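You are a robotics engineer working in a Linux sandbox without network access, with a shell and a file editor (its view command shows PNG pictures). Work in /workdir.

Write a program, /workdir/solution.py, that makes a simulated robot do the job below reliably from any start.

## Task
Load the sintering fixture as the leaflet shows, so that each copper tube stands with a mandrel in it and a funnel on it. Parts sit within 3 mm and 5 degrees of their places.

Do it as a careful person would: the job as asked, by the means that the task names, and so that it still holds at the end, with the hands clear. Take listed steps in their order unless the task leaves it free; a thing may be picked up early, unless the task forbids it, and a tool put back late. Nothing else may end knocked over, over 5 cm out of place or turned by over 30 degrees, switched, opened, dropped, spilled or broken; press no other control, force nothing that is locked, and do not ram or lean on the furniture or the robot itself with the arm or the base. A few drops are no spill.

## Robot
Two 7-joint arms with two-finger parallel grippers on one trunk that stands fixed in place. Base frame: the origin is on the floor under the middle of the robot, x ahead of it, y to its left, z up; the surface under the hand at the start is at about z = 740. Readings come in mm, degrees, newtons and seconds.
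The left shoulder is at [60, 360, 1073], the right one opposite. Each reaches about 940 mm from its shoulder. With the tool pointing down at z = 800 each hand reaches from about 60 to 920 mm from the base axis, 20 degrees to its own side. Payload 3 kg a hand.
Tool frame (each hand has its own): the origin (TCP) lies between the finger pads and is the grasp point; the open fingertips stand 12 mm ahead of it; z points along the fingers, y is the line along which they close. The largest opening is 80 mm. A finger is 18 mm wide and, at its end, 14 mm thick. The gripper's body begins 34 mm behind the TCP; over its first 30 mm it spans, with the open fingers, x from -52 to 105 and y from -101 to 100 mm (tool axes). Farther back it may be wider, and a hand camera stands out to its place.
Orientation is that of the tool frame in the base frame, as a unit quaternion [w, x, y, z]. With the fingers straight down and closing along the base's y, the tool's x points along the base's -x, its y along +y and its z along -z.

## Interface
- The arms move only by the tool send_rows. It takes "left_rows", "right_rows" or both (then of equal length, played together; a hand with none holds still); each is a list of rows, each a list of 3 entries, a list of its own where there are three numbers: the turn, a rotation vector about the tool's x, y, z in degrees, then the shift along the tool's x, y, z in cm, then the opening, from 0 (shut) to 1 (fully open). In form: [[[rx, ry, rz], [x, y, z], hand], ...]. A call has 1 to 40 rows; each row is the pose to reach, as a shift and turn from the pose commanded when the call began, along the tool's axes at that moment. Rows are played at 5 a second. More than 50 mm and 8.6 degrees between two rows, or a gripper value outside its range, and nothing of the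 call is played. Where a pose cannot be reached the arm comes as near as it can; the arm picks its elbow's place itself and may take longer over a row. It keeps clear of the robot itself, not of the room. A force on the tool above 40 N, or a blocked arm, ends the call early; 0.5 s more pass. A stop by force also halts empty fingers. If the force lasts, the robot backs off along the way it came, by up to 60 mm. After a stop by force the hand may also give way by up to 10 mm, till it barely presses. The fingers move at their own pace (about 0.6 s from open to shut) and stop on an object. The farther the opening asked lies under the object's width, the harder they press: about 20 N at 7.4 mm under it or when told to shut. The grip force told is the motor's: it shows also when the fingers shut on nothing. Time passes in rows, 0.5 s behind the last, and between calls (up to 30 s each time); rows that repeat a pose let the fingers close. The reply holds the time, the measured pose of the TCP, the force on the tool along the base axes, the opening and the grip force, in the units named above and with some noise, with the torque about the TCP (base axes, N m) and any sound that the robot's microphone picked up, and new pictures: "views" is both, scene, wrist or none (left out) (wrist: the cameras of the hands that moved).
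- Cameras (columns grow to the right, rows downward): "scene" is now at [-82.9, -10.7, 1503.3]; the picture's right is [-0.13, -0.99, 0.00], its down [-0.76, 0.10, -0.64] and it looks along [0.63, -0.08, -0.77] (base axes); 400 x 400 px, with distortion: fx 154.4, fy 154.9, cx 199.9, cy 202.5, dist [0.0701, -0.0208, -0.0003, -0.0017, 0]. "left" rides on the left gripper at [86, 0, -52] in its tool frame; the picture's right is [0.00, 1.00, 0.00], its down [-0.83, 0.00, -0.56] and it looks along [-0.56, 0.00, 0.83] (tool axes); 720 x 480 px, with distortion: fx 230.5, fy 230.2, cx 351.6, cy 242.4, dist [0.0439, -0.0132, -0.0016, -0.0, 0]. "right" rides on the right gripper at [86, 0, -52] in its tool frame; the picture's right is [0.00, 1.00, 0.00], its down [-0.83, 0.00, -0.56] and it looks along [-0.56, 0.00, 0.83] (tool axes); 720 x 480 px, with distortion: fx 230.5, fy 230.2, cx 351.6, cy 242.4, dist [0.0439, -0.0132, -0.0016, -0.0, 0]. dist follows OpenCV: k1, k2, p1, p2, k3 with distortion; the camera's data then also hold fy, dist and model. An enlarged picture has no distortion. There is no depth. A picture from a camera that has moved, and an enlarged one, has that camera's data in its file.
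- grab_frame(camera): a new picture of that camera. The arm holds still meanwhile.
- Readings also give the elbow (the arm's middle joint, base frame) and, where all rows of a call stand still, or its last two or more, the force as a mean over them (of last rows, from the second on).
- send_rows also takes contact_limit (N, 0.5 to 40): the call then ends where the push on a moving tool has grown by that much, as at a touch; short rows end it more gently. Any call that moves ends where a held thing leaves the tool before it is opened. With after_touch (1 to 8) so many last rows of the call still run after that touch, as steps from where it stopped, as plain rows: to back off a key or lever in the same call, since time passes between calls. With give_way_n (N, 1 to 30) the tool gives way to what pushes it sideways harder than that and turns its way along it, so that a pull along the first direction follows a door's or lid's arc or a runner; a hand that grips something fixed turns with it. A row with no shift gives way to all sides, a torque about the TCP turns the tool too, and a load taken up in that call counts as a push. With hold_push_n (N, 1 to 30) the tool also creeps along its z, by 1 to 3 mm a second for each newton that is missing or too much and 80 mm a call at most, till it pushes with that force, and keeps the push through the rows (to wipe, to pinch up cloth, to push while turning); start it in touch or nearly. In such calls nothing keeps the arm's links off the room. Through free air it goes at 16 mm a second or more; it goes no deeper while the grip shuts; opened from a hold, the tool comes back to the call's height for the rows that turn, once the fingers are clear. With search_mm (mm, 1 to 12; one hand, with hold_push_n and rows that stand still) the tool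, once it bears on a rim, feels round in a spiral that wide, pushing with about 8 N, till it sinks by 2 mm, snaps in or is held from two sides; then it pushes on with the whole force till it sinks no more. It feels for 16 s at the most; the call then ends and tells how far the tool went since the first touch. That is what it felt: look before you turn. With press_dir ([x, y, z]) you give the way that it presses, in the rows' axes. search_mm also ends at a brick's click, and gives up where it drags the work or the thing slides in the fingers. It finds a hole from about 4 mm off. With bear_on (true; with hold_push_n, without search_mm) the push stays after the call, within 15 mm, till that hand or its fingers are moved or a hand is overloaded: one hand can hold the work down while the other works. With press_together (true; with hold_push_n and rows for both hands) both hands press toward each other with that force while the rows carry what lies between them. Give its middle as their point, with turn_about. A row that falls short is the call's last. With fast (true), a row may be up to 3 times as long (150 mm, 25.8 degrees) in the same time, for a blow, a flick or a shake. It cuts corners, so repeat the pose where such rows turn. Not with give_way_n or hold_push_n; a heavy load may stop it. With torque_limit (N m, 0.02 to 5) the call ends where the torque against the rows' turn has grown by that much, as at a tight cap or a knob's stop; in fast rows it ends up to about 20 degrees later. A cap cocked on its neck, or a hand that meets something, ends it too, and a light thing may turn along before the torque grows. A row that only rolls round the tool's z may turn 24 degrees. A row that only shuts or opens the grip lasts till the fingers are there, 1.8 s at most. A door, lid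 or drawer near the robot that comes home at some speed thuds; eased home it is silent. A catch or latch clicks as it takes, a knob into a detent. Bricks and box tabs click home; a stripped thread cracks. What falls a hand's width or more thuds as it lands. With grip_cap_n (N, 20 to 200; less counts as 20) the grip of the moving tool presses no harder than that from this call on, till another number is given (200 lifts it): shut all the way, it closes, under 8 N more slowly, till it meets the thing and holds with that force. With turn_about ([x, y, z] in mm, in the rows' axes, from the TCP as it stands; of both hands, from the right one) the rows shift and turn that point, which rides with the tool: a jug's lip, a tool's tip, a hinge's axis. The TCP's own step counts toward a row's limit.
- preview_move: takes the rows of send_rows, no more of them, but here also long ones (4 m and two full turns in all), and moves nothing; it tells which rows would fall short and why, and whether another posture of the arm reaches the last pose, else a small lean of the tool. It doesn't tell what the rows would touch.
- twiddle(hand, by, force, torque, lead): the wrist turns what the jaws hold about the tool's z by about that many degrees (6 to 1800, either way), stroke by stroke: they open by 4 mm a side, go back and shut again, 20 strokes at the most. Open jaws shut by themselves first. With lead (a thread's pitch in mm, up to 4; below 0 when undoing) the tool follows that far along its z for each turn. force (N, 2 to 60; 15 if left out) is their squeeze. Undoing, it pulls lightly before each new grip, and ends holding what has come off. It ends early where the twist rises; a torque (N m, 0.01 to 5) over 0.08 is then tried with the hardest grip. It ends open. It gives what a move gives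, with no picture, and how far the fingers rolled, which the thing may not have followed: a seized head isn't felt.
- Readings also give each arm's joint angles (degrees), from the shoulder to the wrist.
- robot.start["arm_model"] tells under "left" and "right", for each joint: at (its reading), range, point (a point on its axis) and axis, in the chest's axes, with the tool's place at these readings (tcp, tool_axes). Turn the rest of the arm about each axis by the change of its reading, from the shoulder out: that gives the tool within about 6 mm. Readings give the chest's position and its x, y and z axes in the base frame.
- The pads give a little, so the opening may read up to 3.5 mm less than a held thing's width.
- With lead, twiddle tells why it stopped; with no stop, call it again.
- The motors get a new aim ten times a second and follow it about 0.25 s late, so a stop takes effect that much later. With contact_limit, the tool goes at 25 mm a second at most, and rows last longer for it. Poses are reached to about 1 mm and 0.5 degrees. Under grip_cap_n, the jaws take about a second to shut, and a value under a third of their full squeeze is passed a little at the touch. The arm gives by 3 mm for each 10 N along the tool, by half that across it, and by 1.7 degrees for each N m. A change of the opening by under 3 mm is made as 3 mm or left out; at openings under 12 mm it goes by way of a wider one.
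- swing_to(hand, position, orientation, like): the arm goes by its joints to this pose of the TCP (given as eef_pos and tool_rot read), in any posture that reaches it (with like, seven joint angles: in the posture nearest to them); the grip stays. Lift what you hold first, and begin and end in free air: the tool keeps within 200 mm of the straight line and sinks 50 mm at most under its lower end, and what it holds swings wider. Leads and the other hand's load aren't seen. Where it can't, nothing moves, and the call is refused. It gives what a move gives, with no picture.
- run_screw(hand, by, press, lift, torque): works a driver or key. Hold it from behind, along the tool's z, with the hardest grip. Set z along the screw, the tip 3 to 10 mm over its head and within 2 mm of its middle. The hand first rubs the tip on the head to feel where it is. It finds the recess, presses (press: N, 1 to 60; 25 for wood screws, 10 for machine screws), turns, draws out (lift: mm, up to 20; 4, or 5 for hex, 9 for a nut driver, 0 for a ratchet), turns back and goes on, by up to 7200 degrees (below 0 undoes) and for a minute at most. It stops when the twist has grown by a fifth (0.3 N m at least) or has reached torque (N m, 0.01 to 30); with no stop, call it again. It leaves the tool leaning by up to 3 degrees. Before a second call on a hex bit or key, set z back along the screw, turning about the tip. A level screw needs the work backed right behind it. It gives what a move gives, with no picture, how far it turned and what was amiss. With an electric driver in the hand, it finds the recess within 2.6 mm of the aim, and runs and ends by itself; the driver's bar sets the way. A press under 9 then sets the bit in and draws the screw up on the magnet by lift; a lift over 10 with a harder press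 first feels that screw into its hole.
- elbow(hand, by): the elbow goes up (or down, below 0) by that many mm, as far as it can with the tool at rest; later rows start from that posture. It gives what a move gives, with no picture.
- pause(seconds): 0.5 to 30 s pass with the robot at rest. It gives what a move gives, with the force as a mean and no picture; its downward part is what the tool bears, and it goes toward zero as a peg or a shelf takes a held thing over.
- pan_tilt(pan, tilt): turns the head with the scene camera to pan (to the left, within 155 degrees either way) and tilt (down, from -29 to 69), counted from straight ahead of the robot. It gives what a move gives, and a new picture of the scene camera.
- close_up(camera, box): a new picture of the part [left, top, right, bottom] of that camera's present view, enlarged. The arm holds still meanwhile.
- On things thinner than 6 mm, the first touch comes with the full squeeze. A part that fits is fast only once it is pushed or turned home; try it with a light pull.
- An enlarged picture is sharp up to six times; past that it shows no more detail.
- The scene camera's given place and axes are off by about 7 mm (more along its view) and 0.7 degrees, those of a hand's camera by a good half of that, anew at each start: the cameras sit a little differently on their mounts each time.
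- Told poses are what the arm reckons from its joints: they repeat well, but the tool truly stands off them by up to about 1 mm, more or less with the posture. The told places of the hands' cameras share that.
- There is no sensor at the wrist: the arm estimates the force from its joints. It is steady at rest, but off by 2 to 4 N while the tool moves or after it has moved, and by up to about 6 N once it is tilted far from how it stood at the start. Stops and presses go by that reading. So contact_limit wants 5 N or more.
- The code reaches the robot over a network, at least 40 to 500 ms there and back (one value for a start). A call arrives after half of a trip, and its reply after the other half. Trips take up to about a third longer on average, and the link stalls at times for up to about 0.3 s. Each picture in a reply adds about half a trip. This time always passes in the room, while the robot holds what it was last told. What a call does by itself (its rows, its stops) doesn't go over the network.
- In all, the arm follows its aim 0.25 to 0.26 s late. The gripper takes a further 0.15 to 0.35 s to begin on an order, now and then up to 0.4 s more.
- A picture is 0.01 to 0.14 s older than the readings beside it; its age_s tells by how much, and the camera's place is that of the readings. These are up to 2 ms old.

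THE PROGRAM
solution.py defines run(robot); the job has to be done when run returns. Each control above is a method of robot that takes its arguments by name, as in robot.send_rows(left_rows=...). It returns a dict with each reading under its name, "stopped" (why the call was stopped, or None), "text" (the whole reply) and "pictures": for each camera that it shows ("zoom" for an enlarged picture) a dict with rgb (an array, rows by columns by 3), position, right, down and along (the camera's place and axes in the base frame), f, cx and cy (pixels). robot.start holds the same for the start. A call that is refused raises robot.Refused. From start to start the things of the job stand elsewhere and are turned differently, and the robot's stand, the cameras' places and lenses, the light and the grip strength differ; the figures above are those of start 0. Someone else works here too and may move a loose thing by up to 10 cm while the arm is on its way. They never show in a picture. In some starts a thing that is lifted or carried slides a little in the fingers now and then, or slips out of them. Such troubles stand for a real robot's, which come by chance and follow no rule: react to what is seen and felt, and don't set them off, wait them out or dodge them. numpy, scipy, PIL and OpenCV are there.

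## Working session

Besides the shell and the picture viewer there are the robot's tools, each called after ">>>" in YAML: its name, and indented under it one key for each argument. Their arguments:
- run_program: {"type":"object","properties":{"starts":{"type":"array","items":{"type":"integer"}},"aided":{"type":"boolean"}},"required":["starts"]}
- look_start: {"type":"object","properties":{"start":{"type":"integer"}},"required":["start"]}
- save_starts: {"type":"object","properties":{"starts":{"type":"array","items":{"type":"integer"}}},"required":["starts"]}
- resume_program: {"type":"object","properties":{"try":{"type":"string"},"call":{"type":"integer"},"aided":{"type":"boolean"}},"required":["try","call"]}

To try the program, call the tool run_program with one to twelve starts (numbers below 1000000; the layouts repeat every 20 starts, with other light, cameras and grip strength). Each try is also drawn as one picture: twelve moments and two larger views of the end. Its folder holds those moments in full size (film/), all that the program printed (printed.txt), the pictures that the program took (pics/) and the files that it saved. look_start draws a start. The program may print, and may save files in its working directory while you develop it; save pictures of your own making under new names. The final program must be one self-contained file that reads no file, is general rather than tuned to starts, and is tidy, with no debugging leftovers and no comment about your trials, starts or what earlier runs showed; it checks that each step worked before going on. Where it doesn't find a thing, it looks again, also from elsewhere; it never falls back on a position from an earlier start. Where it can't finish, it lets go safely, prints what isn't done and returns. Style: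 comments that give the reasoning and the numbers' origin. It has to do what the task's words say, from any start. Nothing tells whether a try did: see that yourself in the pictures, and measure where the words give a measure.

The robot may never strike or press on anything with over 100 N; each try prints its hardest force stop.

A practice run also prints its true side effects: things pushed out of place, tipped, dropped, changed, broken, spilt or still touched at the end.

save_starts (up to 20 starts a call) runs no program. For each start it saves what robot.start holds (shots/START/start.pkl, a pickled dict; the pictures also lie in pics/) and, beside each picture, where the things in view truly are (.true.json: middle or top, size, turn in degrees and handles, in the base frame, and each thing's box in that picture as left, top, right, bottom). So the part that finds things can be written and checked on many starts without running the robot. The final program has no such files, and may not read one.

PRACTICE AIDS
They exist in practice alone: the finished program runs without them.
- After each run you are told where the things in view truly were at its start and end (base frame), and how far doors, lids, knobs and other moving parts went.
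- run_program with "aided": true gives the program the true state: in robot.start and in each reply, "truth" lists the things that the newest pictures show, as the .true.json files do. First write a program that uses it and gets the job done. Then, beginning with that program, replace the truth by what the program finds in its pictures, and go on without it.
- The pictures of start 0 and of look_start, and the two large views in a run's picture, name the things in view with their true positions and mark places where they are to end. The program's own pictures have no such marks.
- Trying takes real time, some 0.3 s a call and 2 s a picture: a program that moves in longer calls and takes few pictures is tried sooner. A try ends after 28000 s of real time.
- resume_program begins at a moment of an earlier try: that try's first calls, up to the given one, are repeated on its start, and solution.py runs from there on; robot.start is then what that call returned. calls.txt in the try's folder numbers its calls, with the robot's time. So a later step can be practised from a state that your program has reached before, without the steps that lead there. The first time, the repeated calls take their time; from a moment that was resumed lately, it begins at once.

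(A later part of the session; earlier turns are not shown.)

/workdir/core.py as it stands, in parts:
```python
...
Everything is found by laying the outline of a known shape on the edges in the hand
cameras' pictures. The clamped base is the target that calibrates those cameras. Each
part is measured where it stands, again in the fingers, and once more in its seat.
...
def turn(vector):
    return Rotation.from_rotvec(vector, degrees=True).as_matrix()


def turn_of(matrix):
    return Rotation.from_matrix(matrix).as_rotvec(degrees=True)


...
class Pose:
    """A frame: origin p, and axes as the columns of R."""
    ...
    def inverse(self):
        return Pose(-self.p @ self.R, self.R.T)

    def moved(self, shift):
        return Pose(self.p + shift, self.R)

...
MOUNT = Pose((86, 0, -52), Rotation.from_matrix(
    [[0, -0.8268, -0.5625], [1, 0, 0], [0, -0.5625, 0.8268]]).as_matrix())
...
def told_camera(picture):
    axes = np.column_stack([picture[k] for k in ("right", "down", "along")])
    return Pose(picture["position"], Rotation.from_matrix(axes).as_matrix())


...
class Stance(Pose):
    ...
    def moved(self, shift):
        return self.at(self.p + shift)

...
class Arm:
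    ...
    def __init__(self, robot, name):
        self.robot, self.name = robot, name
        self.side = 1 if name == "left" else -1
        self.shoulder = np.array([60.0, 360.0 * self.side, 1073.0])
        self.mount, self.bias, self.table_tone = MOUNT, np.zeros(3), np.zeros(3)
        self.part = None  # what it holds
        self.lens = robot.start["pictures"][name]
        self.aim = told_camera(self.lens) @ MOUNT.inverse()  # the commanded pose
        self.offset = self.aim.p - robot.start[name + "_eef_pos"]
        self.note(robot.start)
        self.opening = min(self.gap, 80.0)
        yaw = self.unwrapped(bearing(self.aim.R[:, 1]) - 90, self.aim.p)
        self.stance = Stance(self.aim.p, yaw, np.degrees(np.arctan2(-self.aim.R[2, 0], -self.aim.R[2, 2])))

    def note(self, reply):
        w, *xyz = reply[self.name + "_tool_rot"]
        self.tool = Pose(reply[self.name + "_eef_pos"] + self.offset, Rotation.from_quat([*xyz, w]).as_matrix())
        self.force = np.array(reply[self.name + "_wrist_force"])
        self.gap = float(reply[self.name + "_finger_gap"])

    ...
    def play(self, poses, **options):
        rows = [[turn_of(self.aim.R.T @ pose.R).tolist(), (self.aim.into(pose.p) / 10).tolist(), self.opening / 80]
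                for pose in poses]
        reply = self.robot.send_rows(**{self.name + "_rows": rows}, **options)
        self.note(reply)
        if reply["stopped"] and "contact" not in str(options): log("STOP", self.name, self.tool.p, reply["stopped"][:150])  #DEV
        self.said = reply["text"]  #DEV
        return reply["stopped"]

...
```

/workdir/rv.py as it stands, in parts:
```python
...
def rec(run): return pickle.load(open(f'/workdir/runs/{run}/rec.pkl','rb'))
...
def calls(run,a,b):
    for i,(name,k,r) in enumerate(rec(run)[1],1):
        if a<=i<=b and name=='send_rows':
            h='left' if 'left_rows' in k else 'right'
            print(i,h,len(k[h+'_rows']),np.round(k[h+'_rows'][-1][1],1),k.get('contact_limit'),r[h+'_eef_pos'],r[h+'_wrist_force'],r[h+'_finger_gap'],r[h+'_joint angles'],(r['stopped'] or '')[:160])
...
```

```bash
cd /workdir && python - <<'E'
import rv,numpy as np
from core import *
np.set_printoptions(precision=2,suppress=True)
def replay(run,hand,step):
    st,calls,_=rv.rec(run); aim={}
    def P(r,h):
        w,*x=r[h+'_tool_rot']; return Pose(r[h+'_eef_pos'],Rotation.from_quat([*x,w]).as_matrix())
    for h in('left','right'):
        aim[h]=P(st,h); t=told_camera(st['pictures'][h])@MOUNT.inverse(); print('start',h,t.p-aim[h].p,turn_of(t.R@aim[h].R.T))
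    c=0
    for i,(n,k,r) in enumerate(calls,1):
        if n!='send_rows':
            p=list(r['pictures'].values())[0]; h=k['camera']
            if h==hand and step==1:
                t=told_camera(p)@MOUNT.inverse(); print('      cam-eef',t.p-m.p,turn_of(t.R@m.R.T))
            continue
        h='left' if 'left_rows' in k else 'right'; row=k[h+'_rows'][-1]
        aim[h]=aim[h]@Pose(np.array(row[1])*10,turn(row[0]))
        if h!=hand: continue
        m=P(r,h); e=m.p-aim[h].p; t=turn_of(m.R@aim[h].R.T); c+=1
        if i<142 and (c%step==0 or r['stopped']): print(i,len(k[h+'_rows']),m.p,'err',e,t,(r['stopped'] or '')[:20])
        if r['stopped']: aim[h]=aim[h].moved([0,0,e[2]])
replay('011_start2','right',1)
E
```

```text
start left [0.02 0.92 0.13] [ 0.02 -0.02 -0.06]
start right [ 0.42 -0.46  0.33] [ 0.02 -0.02 -0.05]
2 3 [ 469.7 -254.3 1089.2] err [ 0.11  0.27 -0.49] [ 0.02 -0.14 -0.17] 
      cam-eef [-0.08 -0.34  0.14] [0.01 0.09 0.08]
5 9 [ 339.7 -499.7 1089.7] err [-0.25  0.07 -0.26] [ 0.14 -0.14 -0.05] 
24 10 [ 566.4 -181.4 1069.6] err [ 0.26  0.64 -0.15] [-0.21 -0.03 -0.12] 
      cam-eef [ 0.28 -0.86  0.61] [ 0.08 -0.01  0.01]
26 5 [ 566.2 -182.4  960.2] err [ 0.13 -0.34  0.53] [-0.1  -0.02 -0.1 ] 
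      cam-eef [ 0.47 -0.28  0.09] [0.04 0.01 0.01]
28 9 [ 566.  -182.4  960.4] err [-0.02 -0.33  0.73] [-0.05  0.12 -0.11] 
      cam-eef [0.6  0.09 0.23] [ 0.03 -0.05 -0.02]
      cam-eef [ 0.62  0.02 -0.27] [ 0.02 -0.05  0.01]
31 9 [ 566.1 -182.6  959.7] err [ 0.2  -0.32 -0.05] [-0.32  0.04  0.06] 
      cam-eef [ 0.41 -0.18  0.33] [ 0.08 -0.11 -0.05]
33 11 [ 566.  -182.6  959.8] err [ 0.1  -0.36  0.09] [ 0.02 -0.02 -0.15] 
      cam-eef [ 0.94 -0.43  0.2 ] [ 0.   -0.04 -0.02]
      cam-eef [ 0.78 -0.43  0.19] [-0.01 -0.04 -0.04]
36 8 [ 566.1 -181.8 1030.1] err [0.37 0.25 0.39] [0.2  0.16 0.15] 
      cam-eef [ 0.32 -0.88  0.16] [ 0.02 -0.07  0.02]
      cam-eef [ 0.2  -0.95  0.15] [ 0.02 -0.07  0.05]
39 6 [ 478.8 -354.5 1089.3] err [-0.79 -0.14 -0.48] [0.02 0.09 0.06] 
      cam-eef [ 0.4  -0.16  0.4 ] [ 0.12 -0.11 -0.1 ]
41 19 [521.2 177.7 877.3] err [ 0.34 -0.13 -0.18] [-0.03  0.08 -0.15] 
      cam-eef [ 0.08 -0.69  0.28] [0.06 0.05 0.01]
43 2 [520.8 177.7 852.5] err [ 0.05  0.1  -0.02] [-0.03  0.08 -0.15] 
44 2 [521.2 177.8 808.6] err [ 0.41  0.23 -0.36] [-0.03  0.08 -0.15] 
      cam-eef [ 0.39 -0.7   0.48] [0.05 0.06 0.  ]
46 2 [521.2 177.8 808.7] err [ 0.41  0.23 -0.26] [-0.03  0.08 -0.15] 
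47 5 [521.3 177.6 853.6] err [ 0.51 -0.04 -0.29] [-0.03  0.08 -0.15] 
      cam-eef [ 0.39 -0.63  0.25] [ 0.03  0.06 -0.01]
49 19 [ 660.5 -245.2  845.5] err [ 0.3  -0.22 -0.32] [ 0.09 -0.06  0.15] 
      cam-eef [ 0.12 -0.4   0.47] [-0.07  0.02 -0.02]
51 3 [ 660.3 -244.8  832. ] err [0.14 0.2  0.06] [-0.18 -0.1   0.15] 
52 2 [ 660.5 -244.7  806.5] err [0.37 0.36 3.58] [-0.18 -0.1   0.15] stopped in row 2 (ri
53 2 [ 660.5 -244.7  806.5] err [0.37 0.36 0.  ] [-0.18 -0.1   0.15] 
54 5 [ 660.5 -244.1  870.4] err [0.35 0.94 0.16] [-0.18 -0.1   0.15] 
      cam-eef [ 0.13 -0.88  0.44] [-0.01 -0.04 -0.07]
56 13 [523.9 133.8 875.8] err [-1.3   0.07 -2.03] [-0.04 -0.17  0.13] 
      cam-eef [ 0.5  -0.73  0.57] [-0.01 -0.09 -0.06]
58 2 [525.  134.  851.4] err [-0.64 -0.08 -1.69] [ 0.   -0.28  0.08] 
59 2 [525.2 133.9 808.2] err [-0.55 -0.21 -1.11] [ 0.   -0.28  0.08] 
      cam-eef [ 0.21 -0.27  0.24] [-0.09  0.01 -0.02]
61 2 [525.3 133.9 808.5] err [-0.45 -0.21 -0.81] [ 0.   -0.28  0.08] 
62 5 [524.9 134.  853. ] err [-0.9  -0.   -1.36] [ 0.   -0.28  0.08] 
      cam-eef [ 0.13 -0.57  0.26] [-0.08  0.   -0.03]
64 11 [660.1 -54.9 845.4] err [-0.5   0.37 -0.61] [-0.03 -0.1   0.22] 
      cam-eef [ 0.2  -0.42  0.31] [ 0.02 -0.    0.02]
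66 3 [660.3 -55.2 831.2] err [-0.59  0.11 -0.58] [-0.28 -0.28  0.22] 
67 2 [660.3 -54.7 806.2] err [-0.63  0.63  3.42] [-0.28 -0.28  0.22] stopped in row 2 (ri
68 2 [660.3 -54.7 806.1] err [-0.63  0.63 -0.1 ] [-0.28 -0.28  0.22] 
69 5 [660.1 -54.6 869.5] err [-0.85  0.7  -0.6 ] [-0.28 -0.28  0.22] 
      cam-eef [ 0.12 -0.51  0.51] [-0.02  0.06 -0.01]
71 12 [ 528.3 -228.9  796.1] err [-0.06  0.56  0.04] [-0.21 -0.27  0.34] 
      cam-eef [ 0.27 -0.68  0.52] [-0.07  0.03 -0.02]
73 2 [ 528.8 -227.3  770.9] err [ 0.28 -0.06 -0.08] [-0.21 -0.27  0.34] 
74 2 [ 529.1 -227.2  752.8] err [ 0.69 -0.01  0.  ] [-0.21 -0.27  0.26] 
      cam-eef [ 0.49 -0.89  0.11] [-0.08  0.04  0.05]
76 2 [ 529.1 -227.2  752.7] err [ 0.69 -0.01 -0.1 ] [-0.21 -0.27  0.34] 
77 5 [ 527.8 -227.2  797.2] err [-0.54 -0.13 -0.69] [-0.13 -0.19  0.26] 
      cam-eef [ 0.71 -0.5   0.65] [-0.06 -0.04  0.03]
79 8 [ 595.2 -117.4  865.5] err [-0.82  0.66 -0.1 ] [-0.35 -0.18  0.05] 
      cam-eef [ 0.55 -0.58  0.34] [-0.03  0.05  0.06]
81 4 [ 661.  -115.9  852. ] err [-0.02  1.03  0.26] [-0.3  -0.18  0.28] 
82 2 [ 661.3 -115.8  825.8] err [0.35 1.27 3.12] [-0.22 -0.1   0.28] stopped in row 2 (ri
83 2 [ 661.3 -115.8  825.8] err [0.35 1.27 0.  ] [-0.22 -0.1   0.28] 
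84 3 [ 660.7 -115.8  863.6] err [-0.27  1.26 -0.84] [-0.14 -0.02  0.28] 
      cam-eef [ 0.96 -0.87  0.52] [-0.07 -0.08  0.1 ]
86 9 [712.   33.3 899.6] err [-0.54  1.78 -0.11] [-0.27 -0.15  0.52] 
      cam-eef [-0.04 -0.69  0.34] [ 0.03  0.01 -0.04]
88 2 [711.   33.4 874.6] err [-1.36  1.39 -0.15] [-0.27 -0.15  0.52] 
89 2 [711.9  33.2 841.6] err [-0.62  1.32 -0.81] [-0.27 -0.15  0.52] 
      cam-eef [ 0.33 -0.51  0.27] [ 0.    0.05 -0.04]
91 2 [713.9  36.5 841.8] err [-0.55  1.8  -0.61] [-0.27 -0.15  0.52] 
92 2 [714.   36.4 842. ] err [-0.45  1.7  -0.41] [-0.27 -0.15  0.52] 
93 5 [713.7  36.4 886.6] err [-0.77  1.68 -0.81] [-0.27 -0.15  0.52] 
      cam-eef [ 0.34 -0.6   0.4 ] [ 0.01  0.04 -0.03]
95 12 [ 663.  -196.8  943.2] err [0.73 1.59 0.15] [-0.07 -0.08  0.59] 
      cam-eef [ 0.17 -0.94  0.17] [ 0.05 -0.03 -0.07]
97 3 [ 662.4 -196.9  929.5] err [ 0.61  1.17 -0.13] [-0.21 -0.24  0.57] 
98 3 [ 662.6 -196.4  844.3] err [1.01 1.73 2.69] [-0.21 -0.25  0.58] stopped in row 3 (ri
99 2 [ 662.6 -196.4  844.2] err [ 1.01  1.73 -0.1 ] [-0.21 -0.25  0.58] 
100 4 [ 661.7 -196.5  897.8] err [0.09 1.61 0.05] [-0.21 -0.24  0.57] 
      cam-eef [ 0.2  -0.34  0.17] [-0.02 -0.04 -0.01]
102 11 [700.8  76.6 898.8] err [-2.11  2.16 -1.54] [-0.31 -0.31  0.51] 
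      cam-eef [ 0.47 -0.94  0.55] [-0.04  0.08  0.  ]
104 2 [701.3  75.8 874.1] err [-1.75  2.03 -1.41] [-0.36 -0.21  0.51] 
105 2 [701.   76.  841.6] err [-2.25  2.36 -1.38] [-0.27 -0.15  0.52] 
      cam-eef [ 0.32 -0.73  0.71] [-0.1  -0.06  0.02]
107 2 [703.4  78.8 841.2] err [-1.63  1.93 -1.7 ] [-0.31 -0.31  0.51] 
108 2 [703.5  78.8 841.3] err [-1.53  1.93 -1.6 ] [-0.31 -0.31  0.51] 
109 5 [702.8  79.  886.6] err [-2.24  2.11 -1.3 ] [-0.27 -0.15  0.52] 
      cam-eef [-0.06 -0.53  0.33] [-0.09 -0.06  0.01]
111 12 [ 661.7 -149.3  942.6] err [-0.37  1.8  -0.09] [-0.33 -0.39  0.67] 
      cam-eef [ 0.31 -0.76  0.34] [ 0.06  0.03 -0.04]
113 3 [ 661.4 -149.3  928.9] err [ 0.09  1.79 -0.08] [-0.35 -0.22  0.68] 
114 3 [ 661.4 -148.5  843.7] err [0.28 2.66 2.78] [-0.35 -0.22  0.68] stopped in row 3 (ri
115 2 [ 661.4 -148.5  843.7] err [0.28 2.66 0.  ] [-0.35 -0.22  0.68] 
116 4 [ 661.5 -148.8  897.4] err [0.36 2.34 0.01] [-0.35 -0.22  0.68] 
      cam-eef [ 0.18 -0.41  0.31] [ 0.01 -0.01 -0.03]
118 16 [ 344.4 -502.  1089.4] err [ 3.4  -0.01 -0.06] [-0.09 -0.25  0.98] 
136 14 [ 638.6 -486.8  925.8] err [3.93 3.67 0.76] [-0.23 -0.04  0.79] 
      cam-eef [0.29 0.17 0.34] [ 0.05 -0.01  0.06]
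138 2 [ 639.7 -486.   900.9] err [4.13 4.1  0.85] [-0.19  0.07  0.79] 
139 2 [ 639.6 -485.9  866.8] err [4.04 4.21 0.8 ] [-0.19  0.07  0.79] 
140 2 [ 639.7 -486.1  867. ] err [4.14 4.01 1.  ] [-0.23 -0.04  0.79] 
141 3 [ 639.5 -486.1  925.8] err [3.92 3.99 0.75] [-0.23 -0.04  0.79] 
      cam-eef [0.3  0.19 0.03] [0.05 0.01 0.08]
      cam-eef [ 0.29 -0.02  0.33] [0.05 0.01 0.07]
      cam-eef [ 0.29 -0.02  0.14] [0.05 0.   0.07]
      cam-eef [ 0.6  -0.11  0.13] [0.05 0.   0.08]
      cam-eef [ 0.3   0.09 -0.06] [0.05 0.   0.08]
      cam-eef [0.5  0.09 0.13] [0.05 0.01 0.08]
      cam-eef [ 0.3  -0.01  0.23] [0.05 0.   0.08]
      cam-eef [0.2  0.1  0.33] [0.05 0.01 0.08]
      cam-eef [ 0.4  -0.01  0.13] [0.05 0.01 0.08]
```

```bash
cd /workdir && for r in runs/011_start*; do [ -f $r/log.txt ] && echo $r $(grep " down " $r/log.txt | awk '{printf "%s ", $4}'); done; grep -h "hardest\|force" runs/011_start*/printed.txt | head; grep -h " check " runs/011_start[01578]/log.txt | awk '{$1="";$2="";print}' | tr '\n' ';' | cut -c1-3000
```

```text
runs/011_start0 1.26 0.39 1.03 -0.96 -0.40 -0.19 0.74 1.10 0.50 0.25 1.05 0.61
runs/011_start1 0.94 0.78 0.35 0.00 -0.11 -0.05 1.48 1.43 0.99 0.67 0.69 0.53
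runs/011_start12 1.09 1.67 0.19 0.70 -0.28 -0.17 109.31 109.21 108.94 108.93 6.60 6.50 108.61 108.50
runs/011_start15 0.77 0.79 -0.02 0.83 0.46 -0.08 68.57 68.48 4.05 4.05 67.74 66.51 -2.38 56.59 56.19 55.76 55.65 55.31 55.42 54.92 54.92
runs/011_start2 0.66 1.02 0.33 -0.10 0.22 -0.02
runs/011_start3
runs/011_start5 0.63 1.06 1.14 0.37 -0.65 -0.64 1.21 1.14 0.96 0.01 0.39 0.32
runs/011_start7 1.32 0.93 0.28 -0.11 -0.42 -0.88 1.38 1.68 1.09 0.27 0.73 0.67
runs/011_start8 0.84 -0.08 1.21 -0.10 -0.04 -0.46 1.63 1.10 1.24 0.19 0.08 0.34
runs/011_start9 1.86 0.95 0.51 -0.25
  check [-0.5 -0.4 1.6] 0.13 0.78;  check [-0.2 -0.1 1.1] 0.18 0.81;  check [-0.1 -0.2 0.6] 0.24 0.72;  check [0.1 -0.0 -0.3] 0.14 0.85;  check [-0.2 -0.3 -0.4] 0.19 0.88;  check [0.0 -0.2 -0.5] 0.11 0.88;  check [-0.2 0.2 1.8] 0.40 0.70;  check [0.4 -0.6 2.7] 0.16 0.70;  check [0.1 0.0 1.7] 0.17 0.76;  check [0.9 -0.2 0.3] 0.21 0.77;  check [1.0 -0.5 1.1] 0.39 0.77;  check [0.7 -0.4 0.8] 0.40 0.82;  check [-0.3 0.2 1.3] 0.27 0.80;  check [-0.3 0.4 0.9] 0.01 0.77;  check [0.2 -0.0 0.8] 0.15 0.75;  check [0.2 -0.2 0.0] 0.22 0.89;  check [0.4 -0.4 -0.6] 0.49 0.84;  check [0.1 -0.2 -0.1] 0.09 0.87;  check [-0.4 -0.0 1.4] 0.68 0.61;  check [-0.1 -0.7 2.7] 0.84 0.66;  check [0.1 -1.0 2.5] 0.77 0.70;  check [-1.4 -0.5 0.6] 0.21 0.79;  check [-0.3 0.5 1.0] 0.21 0.74;  check [0.8 -1.0 0.6] 0.31 0.78;  check [-0.1 0.2 1.6] 0.16 0.77;  check [-0.3 -0.1 1.6] 0.12 0.70;  check [0.1 -0.2 0.4] 0.12 0.66;  check [0.4 0.4 -0.7] 0.70 0.69;  check [0.2 -0.3 0.1] 0.22 0.63;  check [0.3 -0.1 0.3] 0.22 0.60;  check [-0.0 -0.1 2.7] 0.24 0.66;  check [-0.1 0.2 1.8] 0.19 0.65;  check [-0.1 -0.3 2.5] 0.45 0.70;  check [0.4 -0.2 -0.0] 0.34 0.76;  check [0.5 -0.3 0.3] 0.33 0.73;  check [0.3 -0.5 0.6] 0.28 0.76;  check [-0.1 0.3 1.4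] 0.09 0.76;  check [-0.1 0.5 1.2] 0.12 0.75;  check [0.1 0.1 -0.3] 0.41 0.60;  check [0.0 -0.5 -0.6] 0.40 0.82;  check [0.2 -0.4 -1.1] 0.41 0.82;  check [0.5 0.0 -1.5] 0.58 0.84;  check [-0.0 -0.3 1.3] 0.20 0.71;  check [-0.3 -0.1 2.5] 0.49 0.72;  check [-0.3 0.3 2.6] 0.36 0.74;  check [-0.6 -0.5 0.2] 0.16 0.77;  check [1.0 -1.2 0.3] 0.16 0.77;  check [0.8 -0.1 0.6] 0.16 0.79;  check [-0.4 -0.5 1.6] 0.26 0.82;  check [-0.5 -0.2 0.8] 0.29 0.76;  check [0.2 0.2 0.9] 0.30 0.59;  check [0.5 -0.2 -0.8] 0.73 0.79;  check [0.4 -0.3 -1.2] 0.69 0.79;  check [0.4 -0.2 -0.8] 0.51 0.79;  check [-0.1 -0.2 2.7] 0.21 0.73;  check [-0.2 0.2 1.6] 0.14 0.74;  check [-0.2 0.2 2.1] 0.25 0.71;  check [0.7 -0.5 0.2] 0.41 0.78;  check [0.6 0.0 -0.0] 0.41 0.77;  check [0.4 -0.3 -0.1] 0.40 0.79;
```

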